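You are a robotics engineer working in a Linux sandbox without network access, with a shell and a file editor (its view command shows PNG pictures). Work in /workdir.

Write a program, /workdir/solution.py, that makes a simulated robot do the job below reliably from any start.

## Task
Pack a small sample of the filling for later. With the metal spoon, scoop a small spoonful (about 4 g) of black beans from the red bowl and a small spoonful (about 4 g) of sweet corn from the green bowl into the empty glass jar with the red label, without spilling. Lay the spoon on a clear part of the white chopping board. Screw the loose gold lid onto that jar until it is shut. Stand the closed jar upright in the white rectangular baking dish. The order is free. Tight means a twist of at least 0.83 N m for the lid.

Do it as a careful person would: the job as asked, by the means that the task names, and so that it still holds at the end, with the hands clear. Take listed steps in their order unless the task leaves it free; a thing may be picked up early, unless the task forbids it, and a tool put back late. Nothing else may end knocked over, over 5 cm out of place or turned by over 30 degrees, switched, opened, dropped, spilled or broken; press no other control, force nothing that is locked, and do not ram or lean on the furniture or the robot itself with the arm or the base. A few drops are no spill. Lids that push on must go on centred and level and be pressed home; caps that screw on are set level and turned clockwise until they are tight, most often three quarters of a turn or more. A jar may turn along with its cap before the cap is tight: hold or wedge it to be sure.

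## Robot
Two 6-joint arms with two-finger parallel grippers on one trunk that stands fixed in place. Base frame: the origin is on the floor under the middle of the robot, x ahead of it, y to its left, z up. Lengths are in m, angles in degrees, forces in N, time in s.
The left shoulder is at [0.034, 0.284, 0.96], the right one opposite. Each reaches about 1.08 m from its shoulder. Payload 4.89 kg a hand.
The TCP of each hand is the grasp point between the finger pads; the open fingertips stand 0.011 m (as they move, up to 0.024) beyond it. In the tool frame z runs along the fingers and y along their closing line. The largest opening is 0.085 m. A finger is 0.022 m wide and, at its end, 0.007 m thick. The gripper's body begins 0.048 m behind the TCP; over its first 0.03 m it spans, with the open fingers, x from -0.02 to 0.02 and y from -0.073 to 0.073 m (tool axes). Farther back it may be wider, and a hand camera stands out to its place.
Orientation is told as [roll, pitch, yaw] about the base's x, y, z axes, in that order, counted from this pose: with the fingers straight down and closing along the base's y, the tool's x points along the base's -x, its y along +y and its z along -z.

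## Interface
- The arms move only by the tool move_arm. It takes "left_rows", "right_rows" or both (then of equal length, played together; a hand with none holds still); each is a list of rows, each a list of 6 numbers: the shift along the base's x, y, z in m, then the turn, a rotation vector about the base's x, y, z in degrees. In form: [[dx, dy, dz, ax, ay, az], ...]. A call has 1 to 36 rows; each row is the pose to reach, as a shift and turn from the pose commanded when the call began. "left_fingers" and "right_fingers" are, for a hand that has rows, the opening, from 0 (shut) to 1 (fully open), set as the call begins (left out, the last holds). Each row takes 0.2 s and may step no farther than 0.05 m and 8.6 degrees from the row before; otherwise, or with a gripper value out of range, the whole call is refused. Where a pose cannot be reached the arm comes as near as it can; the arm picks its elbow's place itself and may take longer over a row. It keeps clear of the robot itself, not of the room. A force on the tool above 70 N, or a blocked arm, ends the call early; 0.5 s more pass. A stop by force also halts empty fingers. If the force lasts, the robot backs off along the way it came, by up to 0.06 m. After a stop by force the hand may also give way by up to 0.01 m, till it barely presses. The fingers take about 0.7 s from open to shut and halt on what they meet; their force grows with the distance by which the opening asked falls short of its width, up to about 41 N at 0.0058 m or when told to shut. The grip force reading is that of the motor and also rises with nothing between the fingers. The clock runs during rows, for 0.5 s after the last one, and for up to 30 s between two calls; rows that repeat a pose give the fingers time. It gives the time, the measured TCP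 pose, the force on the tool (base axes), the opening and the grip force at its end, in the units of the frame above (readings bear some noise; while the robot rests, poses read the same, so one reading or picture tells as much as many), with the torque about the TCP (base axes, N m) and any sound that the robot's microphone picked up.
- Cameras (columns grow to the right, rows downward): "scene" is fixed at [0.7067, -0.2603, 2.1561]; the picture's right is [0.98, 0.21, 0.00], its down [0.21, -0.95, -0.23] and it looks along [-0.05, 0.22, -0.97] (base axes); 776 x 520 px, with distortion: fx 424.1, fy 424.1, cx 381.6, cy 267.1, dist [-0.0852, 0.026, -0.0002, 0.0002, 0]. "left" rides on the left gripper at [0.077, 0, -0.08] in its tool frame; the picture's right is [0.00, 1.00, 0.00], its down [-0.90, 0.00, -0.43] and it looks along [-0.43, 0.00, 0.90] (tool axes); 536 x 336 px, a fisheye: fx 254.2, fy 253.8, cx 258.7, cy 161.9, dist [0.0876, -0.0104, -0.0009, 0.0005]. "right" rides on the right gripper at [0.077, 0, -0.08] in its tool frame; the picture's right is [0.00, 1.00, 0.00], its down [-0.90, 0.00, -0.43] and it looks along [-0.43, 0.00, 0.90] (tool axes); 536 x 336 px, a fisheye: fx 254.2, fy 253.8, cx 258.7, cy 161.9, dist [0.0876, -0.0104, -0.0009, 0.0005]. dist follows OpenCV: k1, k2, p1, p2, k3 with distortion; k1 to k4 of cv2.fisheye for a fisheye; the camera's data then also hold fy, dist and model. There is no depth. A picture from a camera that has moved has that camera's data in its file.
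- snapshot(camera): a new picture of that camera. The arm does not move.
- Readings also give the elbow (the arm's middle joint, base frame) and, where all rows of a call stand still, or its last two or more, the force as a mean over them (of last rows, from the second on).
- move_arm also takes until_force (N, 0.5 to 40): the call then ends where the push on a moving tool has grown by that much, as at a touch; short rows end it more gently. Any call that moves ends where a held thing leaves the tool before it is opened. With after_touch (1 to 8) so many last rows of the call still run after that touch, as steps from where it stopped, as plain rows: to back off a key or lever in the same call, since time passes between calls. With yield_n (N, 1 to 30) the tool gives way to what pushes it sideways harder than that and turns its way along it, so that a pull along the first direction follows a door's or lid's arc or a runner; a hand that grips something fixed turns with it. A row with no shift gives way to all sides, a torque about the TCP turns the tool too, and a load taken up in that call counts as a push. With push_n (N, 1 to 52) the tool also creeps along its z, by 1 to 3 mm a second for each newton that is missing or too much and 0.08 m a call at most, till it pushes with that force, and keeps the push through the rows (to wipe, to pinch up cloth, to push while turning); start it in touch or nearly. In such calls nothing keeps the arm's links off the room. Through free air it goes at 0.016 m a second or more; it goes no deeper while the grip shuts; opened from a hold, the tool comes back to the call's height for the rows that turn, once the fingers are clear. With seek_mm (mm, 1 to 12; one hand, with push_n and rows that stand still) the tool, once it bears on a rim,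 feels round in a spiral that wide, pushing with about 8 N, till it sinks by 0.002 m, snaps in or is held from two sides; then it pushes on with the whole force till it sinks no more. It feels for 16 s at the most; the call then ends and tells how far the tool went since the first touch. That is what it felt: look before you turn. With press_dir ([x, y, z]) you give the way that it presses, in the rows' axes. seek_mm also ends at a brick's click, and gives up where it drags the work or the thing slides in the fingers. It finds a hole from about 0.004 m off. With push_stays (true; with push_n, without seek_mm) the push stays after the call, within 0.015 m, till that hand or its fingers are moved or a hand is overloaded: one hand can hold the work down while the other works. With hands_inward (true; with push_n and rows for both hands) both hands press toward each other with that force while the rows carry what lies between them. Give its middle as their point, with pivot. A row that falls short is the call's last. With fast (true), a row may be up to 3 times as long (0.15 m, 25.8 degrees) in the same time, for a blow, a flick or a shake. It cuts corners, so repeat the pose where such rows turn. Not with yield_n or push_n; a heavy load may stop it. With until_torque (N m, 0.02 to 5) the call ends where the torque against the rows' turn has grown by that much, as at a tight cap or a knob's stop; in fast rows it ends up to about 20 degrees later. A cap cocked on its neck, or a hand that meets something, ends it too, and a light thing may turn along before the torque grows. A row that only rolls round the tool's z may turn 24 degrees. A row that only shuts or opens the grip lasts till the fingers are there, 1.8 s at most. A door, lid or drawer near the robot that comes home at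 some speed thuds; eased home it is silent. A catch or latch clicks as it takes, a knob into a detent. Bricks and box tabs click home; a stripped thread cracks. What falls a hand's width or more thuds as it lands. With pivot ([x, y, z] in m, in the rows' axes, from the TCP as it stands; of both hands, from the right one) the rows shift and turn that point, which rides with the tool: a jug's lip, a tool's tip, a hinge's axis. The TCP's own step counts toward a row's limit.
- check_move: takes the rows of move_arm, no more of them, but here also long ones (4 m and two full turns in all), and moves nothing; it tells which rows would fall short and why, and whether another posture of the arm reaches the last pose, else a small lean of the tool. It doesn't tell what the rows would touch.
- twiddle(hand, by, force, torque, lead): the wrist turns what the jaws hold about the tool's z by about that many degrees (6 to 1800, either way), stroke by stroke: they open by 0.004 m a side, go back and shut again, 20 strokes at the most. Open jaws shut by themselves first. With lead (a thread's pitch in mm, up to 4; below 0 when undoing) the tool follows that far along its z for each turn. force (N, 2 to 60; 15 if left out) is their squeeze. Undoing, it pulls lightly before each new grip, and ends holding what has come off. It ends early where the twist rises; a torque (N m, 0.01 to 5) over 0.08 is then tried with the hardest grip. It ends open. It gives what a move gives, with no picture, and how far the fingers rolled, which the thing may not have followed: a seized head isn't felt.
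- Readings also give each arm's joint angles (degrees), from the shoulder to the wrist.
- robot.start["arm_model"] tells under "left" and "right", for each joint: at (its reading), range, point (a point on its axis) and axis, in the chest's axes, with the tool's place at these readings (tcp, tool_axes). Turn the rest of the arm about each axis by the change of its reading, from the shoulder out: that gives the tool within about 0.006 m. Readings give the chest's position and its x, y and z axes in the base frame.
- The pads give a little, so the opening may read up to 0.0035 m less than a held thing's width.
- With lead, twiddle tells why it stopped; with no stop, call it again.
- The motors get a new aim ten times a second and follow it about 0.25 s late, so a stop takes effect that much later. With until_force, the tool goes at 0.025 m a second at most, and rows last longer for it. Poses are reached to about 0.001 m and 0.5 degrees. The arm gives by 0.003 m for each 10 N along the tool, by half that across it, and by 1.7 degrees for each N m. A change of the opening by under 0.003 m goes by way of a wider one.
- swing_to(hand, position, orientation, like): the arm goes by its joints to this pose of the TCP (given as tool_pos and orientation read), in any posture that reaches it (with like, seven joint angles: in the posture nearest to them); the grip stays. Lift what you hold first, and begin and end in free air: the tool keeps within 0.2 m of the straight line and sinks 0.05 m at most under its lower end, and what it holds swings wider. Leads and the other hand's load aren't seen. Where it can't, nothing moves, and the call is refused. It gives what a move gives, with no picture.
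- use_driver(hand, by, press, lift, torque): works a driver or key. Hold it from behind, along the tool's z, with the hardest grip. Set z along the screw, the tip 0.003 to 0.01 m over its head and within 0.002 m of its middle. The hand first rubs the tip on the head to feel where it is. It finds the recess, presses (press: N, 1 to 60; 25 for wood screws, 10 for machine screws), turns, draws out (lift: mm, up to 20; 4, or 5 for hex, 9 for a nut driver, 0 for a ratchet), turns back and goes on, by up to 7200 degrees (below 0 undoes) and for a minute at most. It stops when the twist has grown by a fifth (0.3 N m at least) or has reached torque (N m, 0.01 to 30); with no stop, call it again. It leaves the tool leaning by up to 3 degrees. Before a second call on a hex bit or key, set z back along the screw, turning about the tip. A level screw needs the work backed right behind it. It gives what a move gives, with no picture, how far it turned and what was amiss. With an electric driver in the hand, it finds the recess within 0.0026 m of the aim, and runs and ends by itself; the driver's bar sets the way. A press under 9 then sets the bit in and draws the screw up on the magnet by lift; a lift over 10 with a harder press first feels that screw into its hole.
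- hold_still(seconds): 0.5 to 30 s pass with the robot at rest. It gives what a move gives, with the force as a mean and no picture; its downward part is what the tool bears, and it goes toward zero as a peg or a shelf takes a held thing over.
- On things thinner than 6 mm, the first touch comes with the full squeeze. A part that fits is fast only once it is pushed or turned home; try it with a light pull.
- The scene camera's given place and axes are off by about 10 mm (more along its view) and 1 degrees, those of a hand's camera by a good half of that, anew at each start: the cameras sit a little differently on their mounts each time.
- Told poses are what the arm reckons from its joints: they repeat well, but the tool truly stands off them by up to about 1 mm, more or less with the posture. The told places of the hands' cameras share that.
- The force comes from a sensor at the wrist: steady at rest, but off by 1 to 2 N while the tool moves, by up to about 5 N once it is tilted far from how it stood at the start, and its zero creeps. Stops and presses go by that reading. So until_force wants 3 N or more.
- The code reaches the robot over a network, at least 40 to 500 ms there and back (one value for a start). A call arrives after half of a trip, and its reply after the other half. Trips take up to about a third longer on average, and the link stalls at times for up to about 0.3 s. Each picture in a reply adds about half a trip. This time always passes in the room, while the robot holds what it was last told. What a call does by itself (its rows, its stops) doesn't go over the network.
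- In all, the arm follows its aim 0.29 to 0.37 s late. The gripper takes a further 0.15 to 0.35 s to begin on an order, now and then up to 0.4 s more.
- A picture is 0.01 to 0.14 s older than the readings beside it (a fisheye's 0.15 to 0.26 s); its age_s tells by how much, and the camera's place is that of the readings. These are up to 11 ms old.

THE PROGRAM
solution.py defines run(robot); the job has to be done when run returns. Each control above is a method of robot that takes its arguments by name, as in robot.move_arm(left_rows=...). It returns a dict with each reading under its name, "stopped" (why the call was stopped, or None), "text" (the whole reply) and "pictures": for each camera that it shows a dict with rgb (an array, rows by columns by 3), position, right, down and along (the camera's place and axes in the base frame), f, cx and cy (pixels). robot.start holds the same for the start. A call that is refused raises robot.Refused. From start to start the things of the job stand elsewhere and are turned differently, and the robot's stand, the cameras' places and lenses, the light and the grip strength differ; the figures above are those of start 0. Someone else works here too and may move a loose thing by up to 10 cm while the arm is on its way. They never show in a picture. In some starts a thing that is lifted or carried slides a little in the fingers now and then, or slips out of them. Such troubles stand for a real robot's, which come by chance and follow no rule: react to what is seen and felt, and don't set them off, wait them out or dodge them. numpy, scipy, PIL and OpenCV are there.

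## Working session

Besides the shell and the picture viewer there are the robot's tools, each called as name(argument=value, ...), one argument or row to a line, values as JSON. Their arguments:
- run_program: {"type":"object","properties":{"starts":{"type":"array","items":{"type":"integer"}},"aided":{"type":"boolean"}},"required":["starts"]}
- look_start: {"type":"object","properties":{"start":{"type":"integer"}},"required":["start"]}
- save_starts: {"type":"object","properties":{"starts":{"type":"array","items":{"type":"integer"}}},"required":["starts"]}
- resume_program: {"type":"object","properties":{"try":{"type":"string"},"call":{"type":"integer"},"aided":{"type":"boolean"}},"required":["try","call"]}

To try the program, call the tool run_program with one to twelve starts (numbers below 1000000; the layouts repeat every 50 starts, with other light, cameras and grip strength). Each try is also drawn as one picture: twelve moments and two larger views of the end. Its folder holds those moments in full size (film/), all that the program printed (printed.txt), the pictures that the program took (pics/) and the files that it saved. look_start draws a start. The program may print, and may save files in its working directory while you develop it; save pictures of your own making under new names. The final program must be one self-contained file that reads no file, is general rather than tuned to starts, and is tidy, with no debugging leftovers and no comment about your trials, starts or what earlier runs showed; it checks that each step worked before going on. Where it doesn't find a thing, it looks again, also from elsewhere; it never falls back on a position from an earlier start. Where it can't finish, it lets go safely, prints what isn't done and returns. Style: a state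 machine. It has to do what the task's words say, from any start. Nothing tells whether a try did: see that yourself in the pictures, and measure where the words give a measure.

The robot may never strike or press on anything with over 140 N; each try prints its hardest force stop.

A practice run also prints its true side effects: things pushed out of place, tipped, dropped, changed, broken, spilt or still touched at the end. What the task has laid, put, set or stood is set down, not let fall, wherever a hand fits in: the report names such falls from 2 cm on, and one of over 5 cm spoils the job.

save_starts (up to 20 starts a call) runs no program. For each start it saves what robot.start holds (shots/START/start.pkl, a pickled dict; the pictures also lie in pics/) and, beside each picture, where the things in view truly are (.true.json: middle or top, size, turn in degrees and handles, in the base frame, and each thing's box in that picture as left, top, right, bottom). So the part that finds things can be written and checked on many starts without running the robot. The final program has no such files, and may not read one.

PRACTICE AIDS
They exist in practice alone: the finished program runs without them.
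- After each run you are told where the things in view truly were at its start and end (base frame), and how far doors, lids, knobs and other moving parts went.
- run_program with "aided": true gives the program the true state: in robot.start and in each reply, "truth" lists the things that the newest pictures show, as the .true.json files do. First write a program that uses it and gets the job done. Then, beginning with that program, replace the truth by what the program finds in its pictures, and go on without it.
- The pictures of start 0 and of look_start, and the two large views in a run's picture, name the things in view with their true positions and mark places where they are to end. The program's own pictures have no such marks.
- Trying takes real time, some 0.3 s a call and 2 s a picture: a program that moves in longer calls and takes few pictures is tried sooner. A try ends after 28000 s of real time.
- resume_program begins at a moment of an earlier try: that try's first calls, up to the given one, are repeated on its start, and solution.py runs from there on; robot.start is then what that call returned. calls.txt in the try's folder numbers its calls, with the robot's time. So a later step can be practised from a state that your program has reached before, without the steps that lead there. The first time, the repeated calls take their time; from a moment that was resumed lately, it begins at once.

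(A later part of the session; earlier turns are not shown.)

```bash
cd /workdir; cat dev/parts/27_find.py dev/parts/35_ways.py
```

```text
# ---------------------------------------------------------------- finding things

SHARP = 0.42            # pictures taken from farther away count for less
Fit = collections.namedtuple("Fit", "likeness rest lie")


def likeliest(fits):
    return max(fits, key=lambda fit: fit.likeness, default=Fit(0.0, None, None))


def likeness(thing, poses, views, signs=None):
    """For each pose, how well the views show the thing there: about 0 for not at all, 1 for plainly."""
    eyes = [(view.origin - spot(poses).mean(0)) @ poses[0, :3, :3] for view in views]
    distances = np.linalg.norm(eyes, axis=1)
    sums, shares = 0.0, 0.0
    for view, eye, trust in zip(views, eyes, (min(distances.min(), SHARP) / distances) ** 4):
        shown = [*(thing.signs if signs is None else signs), *thing.flanks(eye)]
        values, seen = zip(*(evidence(view, poses, kind, where) for kind, where, _ in shown))
        sums, shares = sums + trust * np.array(values), shares + trust * np.array(seen)
    return np.array([weight for _, _, weight in shown]) @ (sums / np.maximum(shares, 0.6))


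def evidence(view, poses, kind, where):
    """For each pose, how much of one sign the view shows, and how much of it is in sight."""
    if kind == "edge":
        first, last = placed(poses, where[:, 0]), placed(poses, where[:, 1])
        step = view.pixels(last) - view.pixels(first)
        angle = 2 * np.arctan2(step[..., 1], step[..., 0])
        field, seen = view.sample((first + last) / 2, view.edges)
        values = field[..., 0] * np.cos(angle) + field[..., 1] * np.sin(angle)
    else:
        values, seen = view.sample(placed(poses, where), view.tints[kind])
    return (values * seen).mean(1), seen.mean(1)


def climb(score, pose, moves, rounds=4):
    """Step the pose by mixes of these moves (shift, then turn, in its own axes) while the score grows."""
    mixes = np.array(list(itertools.product((0, -1, 1), repeat=len(moves)))) @ np.array(moves, float)
    best = None
    for size in 0.5 ** np.arange(rounds):
        steps = np.tile(np.eye(4), (len(mixes), 1, 1))
        steps[:, :3, 3] = size * mixes[:, :3]
        steps[:, :3, :3] = Rotation.from_rotvec(size * mixes[:, 3:], degrees=True).as_matrix()
        for _ in range(6):
            scores = score(pose @ steps)
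            pose, best = pose @ steps[scores.argmax()], scores.max()
            if scores.argmax() == 0:
                break
    return pose, float(best)


def charted(views, chart, z, layer):
    """What the views show on a level, as a mean that favours the near ones; layer reads one view."""
    points = chart.points(z)
    total, weights = 0.0, 0.0
    for view in views:
        values, seen = layer(view, points)
        weight = (seen / np.linalg.norm(points - view.origin, axis=2) ** 2)[..., None]
        total, weights = total + np.atleast_3d(values) * weight, weights + weight
    return (total / (weights + 1.0)).astype(np.float32)


def edge_layer(view, points):
    """The edge field, with its angles counted from the base's x."""
    field, seen = view.sample(points, view.edges)
    along_x, along_y = np.gradient(view.pixels(points), axis=(0, 1))
    half = 0.5 * np.arctan2(field[..., 1], field[..., 0])
    x = np.cos(half) * along_y[..., 1] - np.sin(half) * along_y[..., 0]
    y = np.sin(half) * along_x[..., 0] - np.cos(half) * along_x[..., 1]
    angle = 2 * np.arctan2(y, x)
    return np.hypot(field[..., 0], field[..., 1])[..., None] * np.dstack([np.cos(angle), np.sin(angle)]), seen


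def proposals(thing, views, chart, base):
    """Poses of a thing that stands at the height base within the chart, the likeliest first."""
    reach = int(max(np.abs(where[..., :2]).max() for _, where, _ in thing.signs) * 1.25 / chart.step) + 5
    wide = Chart(chart.low - reach * chart.step, chart.high + reach * chart.step, chart.step)
    layers = []
    for kind, where, weight in thing.signs:
        level = base + where[..., 2].mean()
        if kind == "edge":
            field = smooth(charted(views, wide, level, edge_layer), 0.6)
            steps = where[:, 1] - where[:, 0]
            angles = 2 * np.arctan2(steps[:, 1], steps[:, 0])
            layers += [(field[..., axis], where.mean(1), weight, angles - axis * np.pi / 2) for axis in (0, 1)]
        else:
            image = charted(views, wide, level, lambda view, points: view.sample(points, view.tints[kind]))
            layers.append((image[..., 0], where, weight, None))
    rows, columns = chart.shape
    best, best_yaw = np.full(chart.shape, -9, np.float32), np.zeros(chart.shape)
    for yaw in thing.yaws:
        score = np.zeros(chart.shape, np.float32)
        for image, points, weight, angles in layers:
            cells = np.round((points @ attitude(yaw).T)[:, :2] / chart.step).astype(int) + reach
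            factors = np.ones(len(points)) if angles is None else np.cos(angles + 2 * np.radians(yaw))
            for (i, j), factor in zip(cells, np.float32(weight * factors / len(points))):
                score += factor * image[i:i + rows, j:j + columns]
        best_yaw[score > best], best = yaw, np.maximum(score, best)
    peaks = np.argwhere(best == ndimage.maximum_filter(best, 9))
    for peak in sorted(map(tuple, peaks), key=lambda peak: -best[peak]):
        yield frame(at_height(chart.place(peak), base), attitude(best_yaw[peak]))


def settled(thing, pose, views, reach=0.0):
    """How the views show a thing best that stands near this pose: the likeness, its level pose and its lie."""
    guesses = pose @ shifts(reach, reach, 0.0)
    moves = [(0.002, 0, 0, 0, 0, 0), (0, 0.002, 0, 0, 0, 0)] + [(0, 0, 0, 0, 0, 1.5)] * (len(thing.yaws) > 1)

    def fit(lie):
        def score(poses):
            return likeness(thing, poses @ lie, views) - 0.02 * (lie is not thing.lies[0])

        rest, best = climb(score, guesses[score(guesses).argmax()], moves)
        return Fit(best, rest, lie)

    return likeliest(map(fit, thing.lies))


def close_up(jar, view):
    """How far a hand that faces the jar sees it off its place, ahead and aside; the axes of that, and its likeness."""
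    facing = attitude(bearing(jar.place - view.origin))
    offsets = np.array(list(itertools.product(np.arange(-20, 31) * 0.003, np.arange(-12, 13) * 0.001, (-0.0015, 0, 0.0015))))
    poses = np.array([frame(jar.place + facing @ offset, facing) for offset in offsets])
    scores = likeness(jar, poses, [view], ())
    best = np.argmax(scores - 2 * np.minimum(np.abs(offsets[:, 0]), 0.02))
    return offsets[best], facing, scores[best]


def find(thing, views, chart, base, allowed):
    """The fit at the allowed place within the chart at which the views show the thing best."""
    poses = itertools.islice(filter(allowed, proposals(thing, views, chart, base)), 6)
    return likeliest(settled(thing, pose, views) for pose in poses)


def in_hand(spoon, views, rolls=()):
    """The pose at which the views show the held spoon best, and its likeness.

    It may have slid or pitched between the pads; it is also tried with these rolls about its handle.
    """
    def score(poses):
        return likeness(spoon, poses, views, spoon.outline)

    pads = spoon.carrier.pose @ frame(PAD_MIDDLE * UP)
    pitched = np.array([pads @ frame(axes=attitude(0, pitch)) @ np.linalg.inv(pads) for pitch in np.arange(-24, 24.1, 1.2)])
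    pivot = frame(spot(pads), spoon.pose[:3, :3])
    moves = np.diag([0.001, 0.0007, 0.001, 3.0, 0.7, 0.5])[[0, 1, 2, 3, 4, 5] if len(rolls) else [0, 1, 2, 4, 5]]
    starts = []
    for roll in (0, *rolls):
        rolled = pivot @ frame(axes=attitude(0, 0, roll)) @ np.linalg.inv(pivot) @ spoon.pose
        guesses = (pitched[:, None] @ rolled @ shifts(0.015, 0.003, 0.0)).reshape(-1, 4, 4)
        starts.append(guesses[score(guesses).argmax()])
    starts = [starts[k] for k in np.argsort(-score(np.array(starts)))[:3]]
    return max((climb(score, start, moves, rounds=2) for start in (spoon.pose, *starts)), key=lambda fit: fit[1])
# ---------------------------------------------------------------- ways of the spoon

SPOONFUL = 4.0
SCATTER = 106           # square mm that a gram of either filling covers in a single layer
SPOON_PICK, LID_PICK = 0.026, 0.0225    # the TCP's height over the thing's foot in a grasp from above
SPOON_GRIP = frame((-0.078, 0.0, 0.003), aim(0, 18)) @ frame((0.0, 0.0, -PAD_MIDDLE))


def spoon_grasp(x=0.0, tilt=0.0, turn=0.0):
    """The tool's pose, in the axes of the lying spoon, that pinches its handle at x, tilted about the handle."""
    handle = np.interp(x, Spoon.edge[:, 0], Spoon.edge[:, 2])
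    lift = SPOON_PICK - handle + 0.015 * abs(np.sin(np.radians(tilt)))
    return frame((x, 0.0, handle), attitude(0, 0, tilt)) @ frame(lift * UP, aim(turn, 90))


def jar_grip(yaw, dip, roll=180):
    """The tool's pose, in the jar's axes, that grips its body from the side."""
    return drawn_back(frame((0.082 + 0.0003 * dip) * UP, aim(yaw, dip, roll)), 0.00022 * dip)


def spoon_at(tip, yaw, pitch, roll=0.0):
    return frame(tip, attitude(yaw, pitch, roll)) @ frame(-Spoon.tip)


def least_pitch(behind, above):
    """The flattest pitch at which the spoon clears a rim that far behind and above its tip."""
    for pitch in np.arange(0.0, 89.0, 0.5):
        along, _, up = attitude(0, pitch) @ np.insert(Spoon.underside, 1, 0, axis=1)[::-1].T
        if np.interp(-behind, along, up) >= above + 0.003 / np.cos(np.radians(pitch)):
            return pitch
    return 89.0


def course(vessel, keys):
    """Fill in a course of the tip (rows: ahead of the axis, height, pitch, roll) so that it clears the rim."""
    keys = np.array([(*key, 0.0)[:4] for key in keys])
    marks = np.r_[0, np.cumsum(np.ceil(np.abs(np.diff(keys, axis=0) / (0.005, 0.005, 5, 10)).max(1)))]
    rows = np.column_stack([np.interp(np.arange(marks[-1] + 1), marks, values) for values in keys.T])
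    rows[:, 2] = [max(pitch, least_pitch(ahead + vessel.mouth, vessel.height - z)) for ahead, z, pitch, _ in rows]
    return rows


def spoon_way(vessel, yaw, rows):
    return np.array([spoon_at(vessel.place + ahead * heading(yaw) + z * UP, yaw, pitch, roll)
                     for ahead, z, pitch, roll in rows])


def showing(bowl):
    """Where the spoon is held up to the cameras."""
    return 0.0, bowl.height + 0.06, 10


def scooping(bowl):
    """Dip the tip into the filling, push it to the far wall and lift it along the wall."""
    level, wall, bottom = bowl.level, bowl.mouth - 0.0085, bowl.level - bowl.depth
    return course(bowl, [showing(bowl), (-0.01, level + 0.03, 45), (-0.016, level + 0.012, 52), (-0.003, bottom, 52),
                         (0.012, bottom, 38), (wall - 0.02, bottom, 25), (wall - 0.005, bottom + 0.003, 20),
                         (wall - 0.002, level + 0.004, 15), (wall, level + 0.014, 10), (wall, bowl.height + 0.002, 5),
                         (wall - 0.01, bowl.height + 0.025, 5), showing(bowl)])


def emptying(bowl, winding):
    """Roll the spoon over, low in the bowl, so that its load falls back."""
    low = (0.02, bowl.level + 0.024, 35)
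    return course(bowl, [showing(bowl), low, (*low, -80 * winding), (0.01, bowl.height + 0.02, 25, -30 * winding),
                         showing(bowl)])


def pouring(jar):
    """From just short of the jar, put the tip into its mouth and tip the spoon."""
    keys = [(-0.025, 0.04, 10), (0.012, 0.027, 15), (0.012, 0.006, 25), (0.012, -0.005, 38), (0.008, -0.013, 50),
            (0.008, -0.018, 62), (0.008, -0.018, 68)]
    return course(jar, [(ahead, jar.height + z, pitch) for ahead, z, pitch in keys])


def clear_places(board, view):
    """Poses in which the spoon lies on bare board, each with its distance from all else."""
    chart = Chart((-0.16, -0.136), (0.16, 0.136), 0.002)
    rgb, seen = view.sample(placed(board.pose, chart.points(board.height)))
    bare = seen & (rgb[..., 2] > 0.6 * np.median(rgb[seen][:, 2]))
    free = chart.step * ndimage.distance_transform_edt(np.pad(bare, 1))[1:-1, 1:-1]
    outline = np.concatenate(mirrored(Spoon.edge, (1, -1, 1)))
    for x, y, yaw in itertools.product(np.arange(-0.12, 0.121, 0.015), np.arange(-0.1, 0.101, 0.0125), range(0, 360, 15)):
        pose = frame((x, y, board.height), attitude(yaw))
        margin = ndimage.map_coordinates(free, chart.cell(placed(pose, outline)).T, order=0).min()
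        if margin > 0.008:
            yield board.pose @ pose, margin


def laying(hold, rest, pitch):
    """The tool's way to lay the spoon: its bowl is set down first, then the handle turns down between the pads."""
    rocked = [rest @ frame(Spoon.hub, attitude(0, angle)) @ frame(-Spoon.hub) @ np.linalg.inv(hold) @ frame(PAD_MIDDLE * UP)
              for angle in np.linspace(pitch, 7, 4)]
    way = [drawn_back(frame(spot(pads), rocked[0][:3, :3]), PAD_MIDDLE) for pads in rocked]
    return [raised(way[0], 0.05), *way]


def over_jar(place, yaw, height):
    """The tool's pose that holds the lid's lower edge that high over the rim of a jar at this place."""
    return frame(place + (Jar.height + LID_PICK + height) * UP, aim(yaw, 90))


def disk(cells):
    return cv2.getStructuringElement(cv2.MORPH_ELLIPSE, (cells, cells))


def load_mask(spoon_pose, view, filling):
    """A chart of the spoon's bowl, and where on it the filling lies; reflections in its back part are left out."""
    chart = Chart((0.03, -0.026), (0.102, 0.026), 0.0005)
    points = chart.points(0.013)
    rim = np.concatenate([Spoon.edge[10:], (Spoon.edge[10:] * (1, -1, 1))[::-1]])
    inside = cv2.fillPoly(np.zeros(chart.shape, np.uint8), [np.round(chart.cell(rim)[:, ::-1]).astype(np.int32)], 1) > 0
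    if filling == "black":
        light = view.sample(placed(spoon_pose, points))[0][..., :2].mean(2) + 6
        covered = light < 0.6 * np.median(light[inside & (points[..., 0] < 0.06)])
    else:
        covered = view.sample(placed(spoon_pose, points), view.tints[filling])[0] > 0.5
    covered = ndimage.binary_opening(ndimage.binary_closing(covered, disk(7)) & inside, disk(7))
    return chart, ndimage.binary_propagation(covered & (points[..., 0] > 0.07), mask=covered)


def load_on(spoon_pose, view, filling):
    """The area of the spoon's bowl that the filling covers, in square mm."""
    chart, covered = load_mask(spoon_pose, view, filling)
    return float(covered.sum() * (1000 * chart.step) ** 2)


def mass_in(jar, view, filling):
    """The mass of a filling that lies scattered on the jar's floor, as seen through its mouth."""
    chart = Chart.around((0.0, 0.0), 0.04, 0.0005)
    points = chart.points(0.008)
    inside = np.linalg.norm(points[..., :2], axis=2) < 0.034
    red, green, blue = np.moveaxis(np.log(view.sample(placed(jar.pose, points))[0] + 6), 2, 0)
    if filling == "black":
        covered = red < np.minimum(cv2.morphologyEx(red, cv2.MORPH_CLOSE, disk(31)) - 0.42, np.median(red[inside]) - 0.25)
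    else:
        yellowness = green - blue - 0.5 * (red - green)
        covered = yellowness > np.percentile(yellowness[inside], 35) + 0.15
    covered = ndimage.binary_opening(ndimage.binary_closing(covered, disk(5)) & inside, disk(7))
    return float(covered.sum() * (1000 * chart.step) ** 2 / SCATTER)
```

```bash
cd /workdir; cat dev/parts/30_arm.py
```

```text
# ---------------------------------------------------------------- arms

UPPER_ARM, FOREARM, WRIST_OFFSET, WRIST_LINK, HAND_LENGTH = 0.425, 0.392, 0.134, 0.1, 0.2421
JOINT_RANGES = np.array([(-75, 165), (-48, 107), (17, 160), (-61, 268), (14, 143), (-173, 173)])
WIDEST_GAP = 0.085
CAMERA = np.array([0.077, 0.0, -0.08])
PAD_MIDDLE = 0.011
RESTS = [(0.33, 0.06, 0.33), (0.36, 0.24, 0.33), (0.5, 0.24, 0.38)]    # ahead of the shoulder, outward, over the counter
FLATWISE = 0.0055       # a grip narrower than this has the spoon's handle by its faces, not by its edges
JAR_LEG = 0.045         # how far the jar is carried between two readings of the grip

# Paces: how far the tool may go and turn in one row.
BRISK, STEADY, SCOOPING, GENTLE, CREEP = (0.045, 8.0), (0.022, 7.0), (0.012, 5.0), (0.008, 4.0), (0.003, 2.0)


def fingertip(gap):
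    """How far the fingertips stand beyond the TCP."""
    return float(np.interp(gap, [0.03, 0.05, 0.064, 0.075, WIDEST_GAP], [0.024, 0.022, 0.0195, 0.016, 0.011]))


def gripper_balls(gap):
    """Balls (x, y, z, radius in the tool's axes) that cover the gripper and its camera."""
    tip, side = fingertip(gap), gap / 2
    finger = [(0, side + 0.006, tip - 0.01, 0.011), (0, side + 0.007, tip - 0.028, 0.012),
              (0, 0.009 + 0.57 * gap, tip - 0.054, 0.019), (0, 0.043 + 0.15 * gap, -0.07, 0.021)]
    middle = [(0, 0, -0.076, 0.03), (0, 0, -0.112, 0.04), (0, 0, -0.15, 0.04), (0, 0, -0.195, 0.042),
              (0.082, 0, -0.098, 0.022), (0.055, 0, -0.115, 0.016), (-0.04, 0, -0.1, 0.028)]
    return np.array(finger + [(x, -y, z, radius) for x, y, z, radius in finger] + middle)


def balls_at(poses, balls):
    centres = placed(poses, balls[:, :3])
    return np.concatenate([centres, np.broadcast_to(balls[:, 3:], centres.shape[:-1] + (1,))], -1)


def gaps_between(balls, others):
    """For each set of balls, its least distance from the other balls."""
    offsets = balls[..., :, None, :3] - others[:, :3]
    return (np.linalg.norm(offsets, axis=-1) - balls[..., :, None, 3] - others[:, 3]).min(axis=(-1, -2))


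class Link:
    """The line to the robot: makes the calls and keeps the newest readings."""

    def __init__(self, robot):
        self.robot, self.readings, self.moved = robot, robot.start, False

    def call(self, control, **arguments):
        try:
            reply = getattr(self.robot, control)(**arguments)
        except self.robot.Refused as refusal:
            raise Trouble(f"{control} was refused: {refusal}") from refusal
        self.readings = {**self.readings, **reply}
        self.moved = control != "snapshot" and (self.moved or control != "check_move")
        return reply

    def settle(self):
        """Pictures are older than the readings beside them: let the arm come to rest first."""
        if self.moved:
            time.sleep(0.6)


class Arm:
    """One arm: its readings, its kinematics and its moves."""

    def __init__(self, link, name, room):
        self.link, self.name, self.room = link, name, room
        self.side = 1 if name == "left" else -1
        start = link.robot.start
        self.base = np.array(start["chest position"]) + start["arm_model"][name]["point"][0]
        self.partner = None
        self.mount_error = np.zeros(6)
        self.held, self.hold = None, None
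        self.grounded = False           # what it holds stands firm and may be let go
        self.aimed = self.pose          # where it was last sent
        self.shunned = []               # such aims at the times when something went wrong

    def reading(self, what):
        return np.array(self.link.readings[f"{self.name}_{what}"], float)

    @property
    def pose(self):
        turned = Rotation.from_euler("xyz", self.reading("orientation"), degrees=True)
        return frame(self.reading("tool_pos"), turned.as_matrix() @ FINGERS_DOWN)

    @property
    def gap(self):
        return float(self.reading("finger_gap"))

    @property
    def sagging(self):
        return self.held is self.room.jar and self.gap < Jar.girth

    @property
    def spoon_roll(self):
        """How far the held spoon has rolled about its handle, from lying square between the pads."""
        return float(np.degrees(np.arctan2(self.hold[1, 2], -self.hold[1, 1])))

    @property
    def drift(self):
        """How far the spoon has turned between the pads since its handle was gripped."""
        return strides([self.hold, np.linalg.inv(SPOON_GRIP)])[1][0]

    @property
    def askew(self):
        return self.gap < FLATWISE or self.drift > 14

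    @property
    def cramped(self):
        return self.clearance([self.pose], beside=self.partner.balls()[0])[0] < 0.025

    def take(self, thing):
        """Note that the thing now rides in this hand."""
        if thing.carrier:
            thing.carrier.part_with_held()
        pose = thing.rest @ thing.lie
        if len(thing.yaws) == 1:
            pose = frame(spot(pose), attitude(bearing(self.pose[:3, 1]) - 90))
        self.held, self.hold = thing, np.linalg.inv(self.pose) @ pose
        thing.carrier, thing.handled = self, True

    def part_with_held(self):
        thing = self.held
        thing.rest, thing.lie, thing.carrier = thing.pose, frame(), None
        self.held, self.hold, self.grounded = None, None, False

    def carrying(self, thing_poses):
        """The tool's poses that bring the held thing to these."""
        return np.asarray(thing_poses) @ np.linalg.inv(self.hold)

    # -- planning

    def posture(self, poses):
        """Joint angles for these poses of the tool, and balls that cover the arm's links."""
        along, camera_side = poses[:, :3, 2], poses[:, :3, 0]
        wrist = spot(poses) - HAND_LENGTH * along
        offset = wrist - self.base
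        span = np.maximum(np.hypot(offset[:, 0], offset[:, 1]), WRIST_OFFSET)
        pan = np.arctan2(offset[:, 1], offset[:, 0]) + self.side * np.arcsin(WRIST_OFFSET / span)
        ahead = np.column_stack([np.cos(pan), np.sin(pan), 0 * pan])
        inward = self.side * np.cross(ahead, UP)
        link = self.side * np.cross(inward, along)
        link /= np.linalg.norm(link, axis=1, keepdims=True) + 1e-9
        knuckle = wrist - WRIST_LINK * link
        forearm_end = knuckle - WRIST_OFFSET * inward
        out, high = ((forearm_end - self.base) * ahead).sum(1), forearm_end[:, 2] - self.base[2]
        bend = np.arccos(np.clip((out ** 2 + high ** 2 - UPPER_ARM ** 2 - FOREARM ** 2)
                                 / (2 * UPPER_ARM * FOREARM), -1, 1))
        lean = np.arctan2(out, high) - np.arctan2(FOREARM * np.sin(bend), UPPER_ARM + FOREARM * np.cos(bend))
        nod = lean + bend + np.arctan2(link[:, 2], (link * ahead).sum(1))
        swivel = np.arccos(np.clip((along * inward).sum(1), -1, 1))
        roll = np.arctan2(self.side * (np.cross(link, camera_side) * along).sum(1), -(link * camera_side).sum(1))
        joints = np.degrees(np.column_stack([-self.side * pan, lean, bend, nod, swivel, roll]))
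        joints[:, 3] = (joints[:, 3] + 76.5) % 360 - 76.5
        elbow = self.base + UPPER_ARM * (np.sin(lean)[:, None] * ahead + np.cos(lean)[:, None] * UP)
        tubes = [(wrist + 0.015 * link, knuckle - 0.015 * link, 4, 0.045),
                 (knuckle, forearm_end - 0.015 * inward, 4, 0.048), (forearm_end, elbow, 8, 0.05),
                 (elbow, elbow + 0.15 * inward, 3, 0.095),
                 (elbow + 0.138 * inward, self.base + 0.138 * inward, 6, 0.08),
                 (self.base + 0.06 * inward, self.base + 0 * inward, 2, 0.075)]
        balls = [np.column_stack([a + share * (b - a), np.full(len(a), radius)])
                 for a, b, count, radius in tubes for share in np.linspace(0, 1, count)]
        return joints, np.stack(balls, 1)

    def reached(self, joints):
        """The tool's poses at these joint angles."""
        pan, lean, bend, nod, swivel, roll = np.radians(joints).T[..., None]
        ahead = np.hstack([np.cos(pan), -self.side * np.sin(pan), 0 * pan])
        inward = self.side * np.cross(ahead, UP)
        upper, fore, link = (np.sin(angle) * ahead + np.cos(angle) * UP
                             for angle in (lean, lean + bend, np.pi / 2 + lean + bend - nod))
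        along = np.cos(swivel) * inward + np.sin(swivel) * self.side * np.cross(link, inward)
        camera_side = np.sin(roll) * self.side * np.cross(along, link) - np.cos(roll) * link
        places = self.base + UPPER_ARM * upper + FOREARM * fore + WRIST_OFFSET * inward + WRIST_LINK * link + HAND_LENGTH * along
        axes = np.stack([camera_side, np.cross(along, camera_side), along], -1)
        return np.array([frame(*pose) for pose in zip(places, axes)])

    def balls(self, poses=None, gap=None, laden=True):
        """Balls that cover the arm, the gripper and what it holds, at each of these poses."""
        poses = self.pose[None] if poses is None else np.asarray(poses)
        parts = [self.posture(poses)[1], balls_at(poses, gripper_balls(self.gap if gap is None else gap))]
        if laden and self.held:
            parts.append(balls_at(poses @ self.hold, self.held.balls))
        return np.concatenate(parts, 1)

    def fixed_beside(self):
        """The other arm's balls, if it holds something and so does not make way."""
        return self.partner.balls()[0] if self.partner.held else None

    def clearance(self, poses, gap=None, laden=True, ignore=(), beside=None):
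        """For each pose: the clearance from the room and from the balls beside it, if any."""
        balls = self.balls(poses, gap, laden)
        clearance = self.room.clearance(balls, ignore)
        return clearance if beside is None else np.minimum(clearance, gaps_between(balls, beside) - 0.01)

    def leeway(self, poses, **checks):
        """The clearance, shrunk near the end of a joint's range, and negative beyond that."""
        joints = self.posture(np.asarray(poses))[0]
        slack = np.minimum(joints - JOINT_RANGES[:, 0], JOINT_RANGES[:, 1] - joints).min(1)
        return np.minimum(self.clearance(poses, **checks), 0.01 + np.minimum(0.002 * slack, 0.015 * slack))

    def continuous(self, poses):
        return np.abs(np.diff(self.posture(np.asarray(poses))[0], axis=0)).max(initial=0) < 90

    def winding(self, pose):
        """To which side the wrist is rolled; it cannot change sides with the camera on top."""
        return np.sign(self.posture(pose[None])[0][0, 5])

    def effort(self, pose):
        """The farthest that a joint has to turn on the way to this pose."""
        return float(np.ptp(self.posture(np.array([self.pose, pose]))[0], axis=0).max())

    def mishaps(self, way):
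        """How often something has gone wrong at a pose of this way."""
        offsets = [np.linalg.inv(pose) @ np.asarray(way) for pose in self.shunned]
        return sum(((np.linalg.norm(spot(offset), axis=1) < 0.02) & (np.einsum("nii->n", offset) > 3.93)).any()
                   for offset in offsets)

    def ranked(self, ways, penalties=None, need=0.004, **checks):
        """Indices of the usable ways (lists of poses), those with most leeway for least effort first."""
        scores = {}
        for k, way in enumerate(ways):
            room = self.leeway(way, **checks).min()
            if room >= need and self.continuous(way):
                costs = 3e-5 * self.effort(way[0]) + 0.015 * self.mishaps(way) + (penalties[k] if penalties else 0.0)
                scores[k] = min(room, 0.03) - costs
        return sorted(scores, key=scores.get, reverse=True)

    def usable(self, ways, penalties=None, **checks):
        return [ways[k] for k in self.ranked(ways, penalties, **checks)]

    def best(self, ways, penalties=None, **checks):
        for way in self.usable(ways, penalties, **checks):
            return way
        raise OutOfReach(f"the {self.name} hand finds no pose with room enough")

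    def route(self, goal, beside=None):
        """The shortest roomy way to the goal, over or round what stands between; None if there is none."""
        start = self.pose
        turn = goal[:3, :3] @ start[:3, :3].T
        twist = np.degrees(np.arctan2(turn[1, 0] - turn[0, 1], turn[0, 0] + turn[1, 1]))
        shares = np.linspace(0, 1, 25)
        arch = np.minimum(1, 4 * np.minimum(shares, 1 - shares))[:, None]
        bulges = [(0, 0, 0), (-0.12, 0, 0), (-0.06, 0.2 * self.side, 0), (0.1, 0, 0.05)]
        low, high = sorted((start[2, 3], goal[2, 3]))
        levels = [high, *(low + lift for lift in (0.0, 0.03, 0.06, 0.1, 0.15, 0.22))]

        def climbed(pose, level, slant):
            return shifted(pose, max(0.0, level - pose[2, 3]) * (UP + slant * heading(bearing(self.base - spot(pose)))))

        upright = self.held and self.held.level_only
        windings = [(twist, 0), (twist - np.copysign(360, twist), 0)] + [(twist, 360), (twist, -360)] * (not upright)
        ways = []
        for level, slant in itertools.product(levels, (0.0, 0.7)):
            first, last = climbed(start, level, slant), climbed(goal, level, slant)
            middles = [] if upright else [self.reached(np.linspace(*self.posture(np.array([first, last]))[0], len(shares)))]
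            for yaw, roll in windings:
                middle = between([first, frame(spot(last), attitude(-yaw) @ last[:3, :3])], [0, 1], shares)
                yawed, rolled = (Rotation.from_rotvec(np.outer(shares, UP * angle), True).as_matrix() for angle in (yaw, roll))
                middle[:, :3, :3] = yawed @ middle[:, :3, :3] @ rolled
                middles.append(middle)
            for middle, bulge in itertools.product(middles, bulges):
                ways.append(np.array([start, *map(shifted, middle, arch * bulge), goal]))
        at_start, at_goal = self.leeway([start, goal], beside=beside) - 0.003
        at_ends, squeeze = max(min(at_start, at_goal), -0.02), max(-0.02 - at_start, 0.0)
        best_way, best_room = None, min(0.004, at_ends)
        for way in sorted(ways, key=lambda way: paced(way, 0.03, 8.0)[-1]):
            if self.leeway(way[2::4], beside=beside).min() + squeeze < best_room:
                continue
            fine = subdivided(way)
            rooms = self.leeway(fine, beside=beside) + squeeze * ramp(np.arange(len(fine)), 12, 2)
            room = rooms.min() if self.continuous(fine) else -1.0
            if room >= min(0.015, at_ends):
                return way
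            if room > best_room:
                best_way, best_room = way, room
        return best_way

    # -- moving

    def rows(self, poses):
        """The arguments of a call that goes through these poses."""
        turns = Rotation.from_matrix(poses[:, :3, :3] @ self.pose[:3, :3].T).as_rotvec(degrees=True)
        return {f"{self.name}_rows": np.hstack([spot(poses) - spot(self.pose), turns]).tolist()}

    def would_reach(self, poses):
        """Ask the robot whether it can go through these poses."""
        return f"{self.name} hand would fall short" not in self.link.call("check_move", **self.rows(poses))

    def send(self, poses, gap=None, **options):
        """One call through these poses; tells why it was stopped, if it was."""
        sagged = self.sagging
        if gap is not None:
            options[f"{self.name}_fingers"] = float(gap / WIDEST_GAP)
        stopped = self.link.call("move_arm", **self.rows(poses), **options)["stopped"]
        if self.held and self.gap < self.held.thinnest:
            thing = self.held
            self.part_with_held()
            raise Lost(thing, f"has left the {self.name} hand")
        if self.sagging and not sagged:
            raise Trouble(f"the jar has slid down in the {self.name} hand")
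        return stopped

    def follow(self, way, pace=BRISK, **options):
        """Go through the poses, easing in and out; tells whether a touch or a twist ended the move."""
        way, self.aimed = np.concatenate([[self.pose], way]), way[-1]
        marks = paced(way, *pace)
        calls = max(marks[-1] / 31, strides(way)[0].sum() / JAR_LEG if self.held is self.room.jar else 0.0)
        legs = np.linspace(0, marks[-1], int(np.ceil(calls)) + 1)
        for begin, end in zip(legs, legs[1:]):
            rows = np.arange(int(np.ceil(end - begin)) + 2)
            speeds = np.minimum(1, np.minimum(rows + 1, len(rows) - rows) / 3)
            speeds = speeds if speeds.sum() >= end - begin else np.ones(len(rows))
            poses = between(way, marks, begin + (end - begin) * np.cumsum(speeds) / speeds.sum())
            stopped = self.send(poses, **options)
            if stopped and "asked" in stopped:
                return True
            if stopped:
                raise Trouble(f"the {self.name} arm was stopped: {stopped}")
            if np.linalg.norm(spot(self.pose) - spot(poses[-1])) > 0.009:
                self.shunned.append(poses[-1])
                raise OutOfReach(f"the {self.name} arm fell short of its goal")
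        return False

    def go(self, goal, pace=BRISK, **options):
        """Travel to the goal by a clear route; the other arm makes way if it has to and can."""
        beside, way = self.partner.balls()[0], None
        if self.partner.held or self.clearance([goal], beside=beside)[0] >= min(0.01, self.clearance([goal])[0]):
            way = self.route(goal, beside)
        if way is None and not self.partner.held and (wanted := self.route(goal)) is not None:
            self.partner.rest(self.balls(wanted[::4]).reshape(-1, 4))
            way = self.route(goal, self.partner.balls()[0])
        if way is None:
            raise OutOfReach(f"the {self.name} hand finds no clear route")
        self.follow(way, pace, **options)

    def go_to_any(self, goals, pace=BRISK):
        """Travel to the first of these goals that has a clear route; tells which one that is."""
        for k, goal in enumerate(itertools.islice(goals, 24)):
            with contextlib.suppress(OutOfReach):
                self.go(goal, pace)
                return k
        raise OutOfReach(f"the {self.name} hand finds no place that it can get to")

    def rest(self, beside=None):
        """Withdraw to the arm's own side, clear of these balls, keeping what it holds level."""
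        tilts = [self.pose[:3, :3]] + [FINGERS_DOWN] * (not self.held)
        for (x, y, height), tilt in itertools.product(RESTS, tilts):
            place = at_height(self.base + (x, y * self.side, 0.0), self.room.counter + height)
            ways = [[frame(place, attitude(yaw) @ tilt)] for yaw in range(-180, 180, 15)]
            for k in self.ranked(ways, need=0.012, beside=beside)[:2]:
                if (way := self.route(ways[k][0], self.partner.balls()[0])) is not None:
                    return self.follow(way, STEADY if self.held else BRISK)
        raise OutOfReach(f"the {self.name} hand finds no place to wait at")

    def grip(self, gap):
        """Set the fingers and wait for them."""
        self.send(self.pose[None], gap)

    def let_go(self, gap, distance):
        """Open the fingers and draw the hand back that far."""
        if self.held:
            self.part_with_held()
        self.grip(min(gap, WIDEST_GAP))
        self.follow([drawn_back(self.pose, distance)], STEADY)

    def stand_clear(self):
        """Let go and draw back, if the hand is close to something."""
        if self.held or self.cramped:
            self.let_go(self.gap + 0.03, 0.075)

    def look(self):
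        self.link.settle()
        picture = self.link.call("snapshot", camera=self.name)["pictures"][self.name]
        robot_balls = np.concatenate([arm.balls(laden=False)[0] for arm in (self, self.partner)])
        return View(picture, self.name, self.mount_error, robot_balls)

    def viewpoints(self, target, distance, elevation, offside=18.0, yaws=range(0, 360, 15)):
        """Tool poses whose camera sees the target from that far and high, offside of the fingers."""
        poses = []
        for yaw in yaws:
            axes = aim(yaw, elevation - offside)
            poses.append(frame(target - distance * attitude(yaw, elevation)[:, 0] - axes @ CAMERA, axes))
        return poses
```

```bash
cd /workdir; sed -n 1,360p dev/parts/40_job.py
```

```text
# ---------------------------------------------------------------- the job

USUAL_COUNTER = 0.9
# Where the left hand looks at the counter from: x, y, height, yaw, dip.  The right hand mirrors it.
TOUR = [(0.58, 0.42, 0.33, 180, 90), (0.62, 0.36, 0.27, 270, 60), (0.78, 0.32, 0.31, 290, 55),
        (0.62, 0.24, 0.27, 80, 72)]
HOVER = 0.07                            # height of the last look before a grasp from above
JAR_BACK = 0.085                        # how far back from its grip a hand is clear of the jar
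SPOON_GAP, NARROW_GAP, LID_GAP = 0.036, 0.024, 0.076    # how far the fingers are open before such grasps
# Grasps from above in the thing's axes, the best first.  The cramped ones only serve to shift the spoon.
SPOON_GRASPS = [spoon_grasp(x, 0, turn) for x in (0.0, 0.014) for turn in (0, -6, 6, -12, 12)]
CRAMPED_GRASPS = [spoon_grasp(x, side * tilt, turn) for x, tilt in ((0, 0), (0.02, 0), (-0.025, 0), (0, 14), (0.02, 14),
                                                                   (-0.025, 12), (-0.05, 0), (0, 27), (0.02, 27))
                  for side in (1, -1) for turn in (0, 180, 15, -15, 165, 195)]
LID_GRASPS = [frame(LID_PICK * UP, aim(180 + turn, 90)) for turn in sorted(range(-180, 180, 15), key=abs)]
# Where the left camera watches the spoon from: a factor on the distance, elevation, offside of the fingers.
POSTS = [(1.0, 56, 18), (1.2, 56, 8), (1.2, 72, 18), (1.5, 60, 8)]
SEATED, CLOSED = 0.005, 0.009           # how far the lid is over the rim once it sits on the neck, and when shut
TIGHT = 1.05                            # N m: the twist to which the lid is turned
PATIENCE = 10                           # how often any one state may be entered
STEPS = ("beans in the jar", "corn in the jar", "spoon on the board", "lid tight", "jar in the dish")


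class Job:
    """The state machine.  Each state is a method that does and checks one step and returns the next state."""

    def __init__(self, robot):
        self.link, self.room = Link(robot), Room(USUAL_COUNTER)
        self.left, self.right = self.arms = [Arm(self.link, name, self.room) for name in ("left", "right")]
        self.left.partner, self.right.partner = self.right, self.left
        self.bare = None                # places at which the counter was seen to be bare
        self.to_scoop = [self.room.beans, self.room.corn]
        self.shifting = False           # the spoon has been taken up only to be laid elsewhere
        self.spoonful = False           # the spoon holds what the jar lacks
        self.lid_turn = None            # how far the lid has been turned since it was set on the neck
        self.done = set()
        self.trouble, self.astray = None, set()

    def run(self, state):
        visits = collections.Counter()
        while state:
            visits[state] += 1
            try:
                state = state() if visits[state] <= PATIENCE else self.give_up()
            except Trouble as trouble:
                print(f"{state.__name__}: {trouble}")
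                self.trouble, state = trouble, self.recover

    def next_step(self):
        """The state that goes on from how things stand."""
        spoon, jar = self.room.spoon, self.room.jar
        if self.bare is None:
            return self.survey
        if "lid tight" in self.done:
            return self.carry_jar if jar.carrier else self.grip_jar
        if jar.carrier and not jar.carrier.grounded:
            return self.move_jar
        if "spoon on the board" in self.done:
            if not jar.carrier:
                return self.hold_jar
            return self.tighten if self.lid_turn is not None else self.set_lid if self.right.held else self.pick_lid
        if not spoon.carrier:
            return self.pick_spoon
        if self.shifting or spoon.carrier is self.left:
            return self.shift_spoon if self.shifting else self.pass_spoon
        if self.spoonful:
            return self.pour
        return self.pass_back if self.right.askew else self.scoop if self.to_scoop else self.lay_spoon

    # -- looking

    def tour(self, shift=(0.0, 0.0, 0.0), turn=0.0):
        """Pictures of the whole counter, from the hands that are free."""
        views = []
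        for (x, y, height, yaw, dip), arm in itertools.product(TOUR, self.arms):
            place = np.array([x, arm.side * y, self.room.counter + height]) + shift
            with contextlib.suppress(OutOfReach):
                if not arm.held:
                    arm.go(frame(place, aim(arm.side * (yaw + turn), dip)))
                    views.append(arm.look())
        return views

    def view_from(self, arm, target, distance, elevation, beside=None):
        """A picture of the target from about that far and high."""
        beside = arm.fixed_beside() if beside is None else beside
        variants = ((1.0, 0), (1.0, 12), (1.0, -12), (1.3, 0), (1.3, 12), (1.3, -15), (1.6, -20))
        rings = (arm.viewpoints(target, stretch * distance, min(elevation + tilt, 90), 15) for stretch, tilt in variants)
        arm.go_to_any(pose for ring in rings for pose, in arm.usable([[pose] for pose in ring], need=0.012, beside=beside)[:3])
        return arm.look()

    def locate(self, thing, views, chart, ruled_out=()):
        """Find the thing in the views; tells whether it was seen."""
        room = self.room
        may_touch = (thing, room.board, room.dish) if thing.handled else (thing,)

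        def allowed(pose):
            return room.footroom(spot(pose), may_touch) > 0 and all(apart(spot(pose), place) > 0.03 for place in ruled_out)

        def standing(pose, reach):
            yaw = bearing(pose[:3, 0]) if len(thing.yaws) > 1 else 0.0
            return settled(thing, frame(at_height(spot(pose), room.ground(thing, spot(pose))), attitude(yaw)), views, reach)

        found = find(thing, views, chart, room.counter, allowed)
        fits = [standing(found.rest, 0.009 * thing.handled)] if found.likeness else []
        stayed = [standing(thing.rest, 0.0)] if thing.rest is not None and not ruled_out else []
        best = likeliest(fits + stayed)
        seen = best.likeness >= thing.plain or likeliest(stayed).likeness >= max(0.9 * thing.plain, best.likeness - 0.02)
        if seen:
            thing.rest, thing.lie = best.rest, best.lie
        return seen

    def sight(self, thing, views):
        """Find the thing again near its last place; tells how far it has moved."""
        before = thing.place
        if not self.locate(thing, views, Chart.around(before, 0.13, 0.0025)):
            raise Lost(thing, "is not to be seen at its place")
        return apart(before, thing.place)

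    def search(self, thing):
        """Look for a thing round its last place, then all over the counter from ever other sides; tells if it is seen."""
        if thing.rest is not None:
            self.room.stand(thing)
            views = []
            for arm, elevation in itertools.product(self.arms, (70, 50)):
                with contextlib.suppress(OutOfReach):
                    if not arm.held:
                        views.append(self.view_from(arm, thing.place + thing.height / 2 * UP, 0.34, elevation))
                        if self.locate(thing, views, Chart.around(thing.place, 0.2, 0.0025)):
                            return True
            if views or not any(arm.held for arm in self.arms):
                thing.ruled_out.append(thing.place)
        for shift, turn in (((0.0, 0.0, 0.0), 0), ((0.05, 0.08, -0.02), 25), ((-0.03, -0.08, 0.0), -25)):
            views = self.tour(shift, turn)
            if views and self.locate(thing, views, WORK_AREA, thing.ruled_out):
                return True
        print(f"the {thing.name} is nowhere to be seen")
        return False

    def refit(self, views):
        """Find how the spoon sits in the hand; it can roll only in the right one, which has it by its flat end."""
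        spoon, arm = self.room.spoon, self.room.spoon.carrier
        rolls = np.array([-100, -90, -80, 80, 90, 100] if arm.gap < FLATWISE else range(-36, 37, 12)) - arm.spoon_roll
        pose, score = in_hand(spoon, views, rolls if arm is self.right else ())
        if score < 0.5:
            raise Trouble("the spoon is not to be seen in the hand")
        arm.hold = np.linalg.inv(arm.pose) @ pose

    def survey(self):
        """Look the counter over, calibrate the cameras on it and find the things."""
        room = self.room
        views = [arm.look() for arm in self.arms] + self.tour()
        errors, room.counter, bare = calibrate(views, room.counter)
        for arm in self.arms:
            arm.mount_error = errors[arm.name]
        unseen = [thing for thing in room.things if not self.locate(thing, views, WORK_AREA)]
        self.bare = bare
        return self.pick_spoon if all(map(self.search, unseen)) else self.give_up

    # -- taking and setting down

    def pick_way(self, arm, thing, grasps, gap, pose=None):
        """Where the hand hovers over a thing (at this pose) and where it nearly grasps it."""
        grasps = (thing.pose if pose is None else pose) @ np.array(grasps)
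        return arm.best([[drawn_back(grasp, back) for back in (HOVER, 0.025, 0.008)] for grasp in grasps],
                        list(np.linspace(0.0, 0.02, len(grasps))), gap=gap, laden=False, ignore=(thing,),
                        beside=None if pose is not None else arm.fixed_beside())

    def can_pick(self, *how):
        with contextlib.suppress(OutOfReach):
            return bool(self.pick_way(*how))

    def pick(self, arm, thing, grasps, gap, widths):
        """Take a thing from above, after a last look from just over it."""
        above = self.pick_way(arm, thing, grasps, gap)[0]
        for _ in range(4):
            arm.go(above, gap=gap)
            self.sight(thing, [arm.look()])
            above = self.pick_way(arm, thing, grasps, gap)[0]
            lengths, turns = strides([arm.pose, above])
            if lengths[0] < 0.008 and turns[0] < 8:
                break
        else:
            raise Trouble(f"the {thing.name} does not stay in place")
        grasp = drawn_back(above, -HOVER)
        arm.follow([drawn_back(grasp, 0.03)], STEADY)
        if arm.follow([grasp], GENTLE, until_force=7) and arm.pose[2, 3] > grasp[2, 3] + 0.004:
            raise Lost(thing, "or something else is under a finger")
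        arm.grip(0.0)
        if not widths[0] < arm.gap < widths[1]:
            raise Lost(thing, "is not squarely between the fingers")
        arm.take(thing)
        arm.follow([drawn_back(grasp, 0.03)], GENTLE)

    def set_down(self, arm, rests):
        """Lower what the hand holds until it stands in one of these poses (the first is the best), and let go."""
        ways = [[raised(arm.carrying(rest), 0.02)] for rest in rests]
        ways = arm.usable(ways, list(np.linspace(0.0, 0.01, len(ways))), beside=arm.fixed_beside())
        arm.go_to_any([way[0] for way in ways], STEADY)
        self.lower(arm, 0.02)

    def lower(self, arm, drop):
        """Lower what the hand holds by about that much, until it stands, and let go."""
        thing = arm.held
        if not arm.follow([raised(arm.pose, -drop - 0.008)], CREEP, until_force=4):
            raise Trouble(f"the {thing.name} meets no ground")
        arm.let_go(arm.gap + 0.02, JAR_BACK if thing is self.room.jar else HOVER)
        self.room.stand(thing)

    def free_places(self, thing, room_needed):
        """Places of bare counter with that much room round them, those nearest to the thing first."""
        places = np.unique(np.round(self.bare[:, :2] / 0.025), axis=0) * 0.025
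        places = [at_height(place, self.room.counter) for place in sorted(places, key=lambda place: apart(place, thing.place))]
        return (place for place in places if place[0] > self.bare[:, 0].min() + room_needed / 2
                and self.room.footroom(place, (thing,)) > room_needed)

    # -- the spoon

    def pick_spoon(self):
        spoon = self.room.spoon
        self.shifting = spoon.level_only = self.spoonful = False
        if not self.can_pick(self.left, spoon, SPOON_GRASPS, SPOON_GAP):
            return self.shift_spoon
        self.pick(self.left, spoon, SPOON_GRASPS, SPOON_GAP, (0.004, 0.013))
        self.left.hold = np.linalg.inv(frame((-self.left.hold[0, 3], 0.0, SPOON_PICK), aim(0, 90))) @ spoon.lie
        return self.pass_spoon

    def spoon_rests(self):
        """Poses on free counter from which the left hand can take the spoon, the nearest first."""
        spoon = self.room.spoon
        rests = (frame(place, attitude(spoon.yaw + turn)) for place in itertools.islice(self.free_places(spoon, 0.07), 0, None, 2)
                 for turn in (0, -40, 40, -80, 80))
        return list(itertools.islice(
            (rest for rest in rests if self.room.footroom(placed(rest, Spoon.edge), (spoon,)) > 0.03
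             and placed(rest, Spoon.edge)[:, 0].min() > self.bare[:, 0].min()
             and self.can_pick(self.left, spoon, SPOON_GRASPS[:1], 2 * SPOON_GAP, rest)), 60))

    def shift_spoon(self):
        """The spoon lies where the left hand cannot take it well: either hand lays it in the open."""
        spoon, self.shifting = self.room.spoon, True
        if not spoon.carrier:
            arms = [arm for arm in self.arms if self.can_pick(arm, spoon, CRAMPED_GRASPS, NARROW_GAP)]
            if not arms:
                raise Lost(spoon, "seems to lie out of reach")
            self.pick(arms[0], spoon, CRAMPED_GRASPS, NARROW_GAP, (0.003, 0.015))
        self.set_down(spoon.carrier, [rest @ spoon.lie for rest in self.spoon_rests()])
        return self.pick_spoon

    def hand_over(self, giver, grasp, widths):
        """One hand offers the spoon, low over free counter, and the other takes it in this grasp."""
        room, spoon, taker = self.room, self.room.spoon, giver.partner
        offers = [frame((x, y, room.counter + height), attitude(yaw, 15)) @ spoon.lie for height in (0.1, 0.16, 0.22)
                  for x in (0.55, 0.62, 0.69) for y in (0.0, 0.1, 0.2, 0.3, 0.4, 0.5) for yaw in (70, 95)]
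        offers = [offers[k] for k in giver.ranked([[giver.carrying(offer)] for offer in offers], need=0.02)]
        risks = [0.1 * offer[2, 3] + 0.01 * apart(spot(offer), spoon.place)
                 - 0.3 * min(room.footroom(placed(offer, Spoon.edge)), 0.05) for offer in offers]
        ways = taker.usable([[drawn_back(offer @ grasp, 0.05), offer @ grasp] for offer in offers], risks, need=0.015, gap=0.04)
        giver.go_to_any([giver.carrying(grip @ np.linalg.inv(grasp)) for _, grip in ways], STEADY if spoon.level_only else BRISK)
        taker.go(drawn_back(spoon.pose @ grasp, 0.05), gap=0.04)
        self.refit([giver.look(), taker.look()])
        taker.follow([drawn_back(spoon.pose @ grasp, 0.04), spoon.pose @ grasp], (0.012, 4.0))
        taker.grip(0.0)
        if not widths[0] < taker.gap < widths[1]:
            raise Trouble(f"the {taker.name} hand has missed the spoon's handle")
        taker.take(spoon)
        giver.let_go(WIDEST_GAP, HOVER)

    def pass_spoon(self):
        """The right hand takes the spoon by the end of its handle."""
        self.hand_over(self.left, SPOON_GRIP, (0.007, 0.016))
        return self.next_step()

    def pass_back(self):
        """The spoon sits askew: the left hand takes it by its neck, so that the right hand can grip it anew."""
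        self.hand_over(self.right, spoon_grasp(), (0.004, 0.013))
        return self.next_step()

    def approaches(self, vessel, rows, winding):
        """The yaws, each with the tool's way, at which the spoon can run a course; the best first."""
        arm, yaws = self.right, range(-90, 181, 10)
        ways = [arm.carrying(spoon_way(vessel, yaw, rows[::2])) for yaw in yaws]
        return [(yaws[k], ways[k]) for k in arm.ranked(ways, ignore=(vessel,), need=0.008) if arm.winding(ways[k][0]) == winding]

    def stations(self, approaches, target, distance):
        """These approaches, each with a post for the left camera; first those at which it may stay during the course."""
        sides = ((0, -20, 20, -40, 40), (-60, 60, -80, 80, -100, 100))
        for stays, (stretch, *angles), offsets, (yaw, way) in itertools.product((True, False), POSTS, sides, approaches):
            posts = self.left.viewpoints(placed(way[0] @ self.right.hold, [target])[0], stretch * distance, *angles,
                                         [yaw + 180 + offset for offset in offsets])
            swept = self.right.balls(way[::2] if stays else way[:1]).reshape(-1, 4)
            for post, in self.left.usable([[post] for post in posts], [0.0004 * abs(offset) for offset in offsets],
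                                          need=0.002, beside=swept, laden=False)[:1]:
                yield yaw, way[0], post

    def pour_stations(self, winding, choice=1):
        """The stations over the jar, if the wrist has that much choice of ways into it in this winding."""
        approaches = self.approaches(self.room.jar, pouring(self.room.jar), winding)
        return self.stations(approaches if len(approaches) >= choice else [], (0.085, 0.0, 0.0), 0.165)

    def scoop_stations(self, choice=2):
        """The stations over the next bowl from which the spoon can go on to the jar without rolling over."""
        arm, bowl = self.right, self.to_scoop[0]
        windings = arm.winding(arm.pose) * np.array([1] if self.room.spoon.level_only else [1, -1])
        approaches = [approach for winding in windings if any(self.pour_stations(winding, choice))
                      for approach in self.approaches(bowl, np.r_[scooping(bowl), emptying(bowl, winding)], winding)]
        return self.stations(approaches, (0.07, 0.0, 0.012), 0.14)

    def still_fits(self, vessel, yaw, rows):
        """Whether the arm can run the course with the spoon as it now sits in the hand."""
        arm = self.right
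        way = arm.carrying(spoon_way(vessel, yaw, rows[::2]))
        if arm.leeway(way, ignore=(vessel,)).min() > 0 and arm.continuous(way):
            if self.left_in_the_way(way) or arm.would_reach(way[:36]):
                return True
            arm.shunned += list(way[::3])
        return False

    def left_in_the_way(self, way):
        return gaps_between(self.left.balls()[0], self.right.balls(way).reshape(-1, 4)) < 0.003

    def take_station(self, stations):
        """Bring the spoon to the start of a course and the left camera to its post; gives the yaw, or None."""
        for yaw, start, post in itertools.islice(stations, 12):
            with contextlib.suppress(OutOfReach):
                if self.left.route(post, self.right.balls([start])[0]) is None:
                    self.left.rest()
                self.right.go(start, STEADY if self.room.spoon.level_only else BRISK)
                self.left.go(post)
                return yaw
        return None

    def run_course(self, vessel, yaw, rows, *paces):
        """Take the spoon along a course, and at a second pace back again; the left hand makes way if it has to."""
        post, way = self.left.pose, self.right.carrying(spoon_way(vessel, yaw, rows))
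        in_the_way = self.left_in_the_way(way[::2])
        if in_the_way:
            self.left.rest(self.right.balls(way[::3]).reshape(-1, 4))
        for pace, sense in zip(paces, (1, -1)):
            self.right.follow(way[::sense], pace)
        if in_the_way:
            self.left.go(post)

    def inspect(self, vessel):
        """Look at the spoon and at the vessel below it; gives the load and how far the vessel has moved."""
        views = [self.left.look(), self.right.look()]
        self.refit(views)
        return self.to_scoop[0].weigh(self.room.spoon.pose, views[0]), self.sight(vessel, views)

    def scoop(self):
        """Scoop until the spoon holds what the jar lacks; a load that is too large goes back."""
        bowl, spoon, arm = self.to_scoop[0], self.room.spoon, self.right
        yaw = self.take_station(self.scoop_stations())
        if yaw is None:
            self.spoonful = spoon.level_only
            return self.pour if self.spoonful else self.pass_back if arm.drift > 5 else self.move_jar
        _, moved = self.inspect(bowl)
        for attempt in range(10):
            if moved > 0.015 or arm.askew or not self.still_fits(bowl, yaw, scooping(bowl)):
                return self.next_step()
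            spoon.level_only = True
            self.run_course(bowl, yaw, scooping(bowl), SCOOPING)
```

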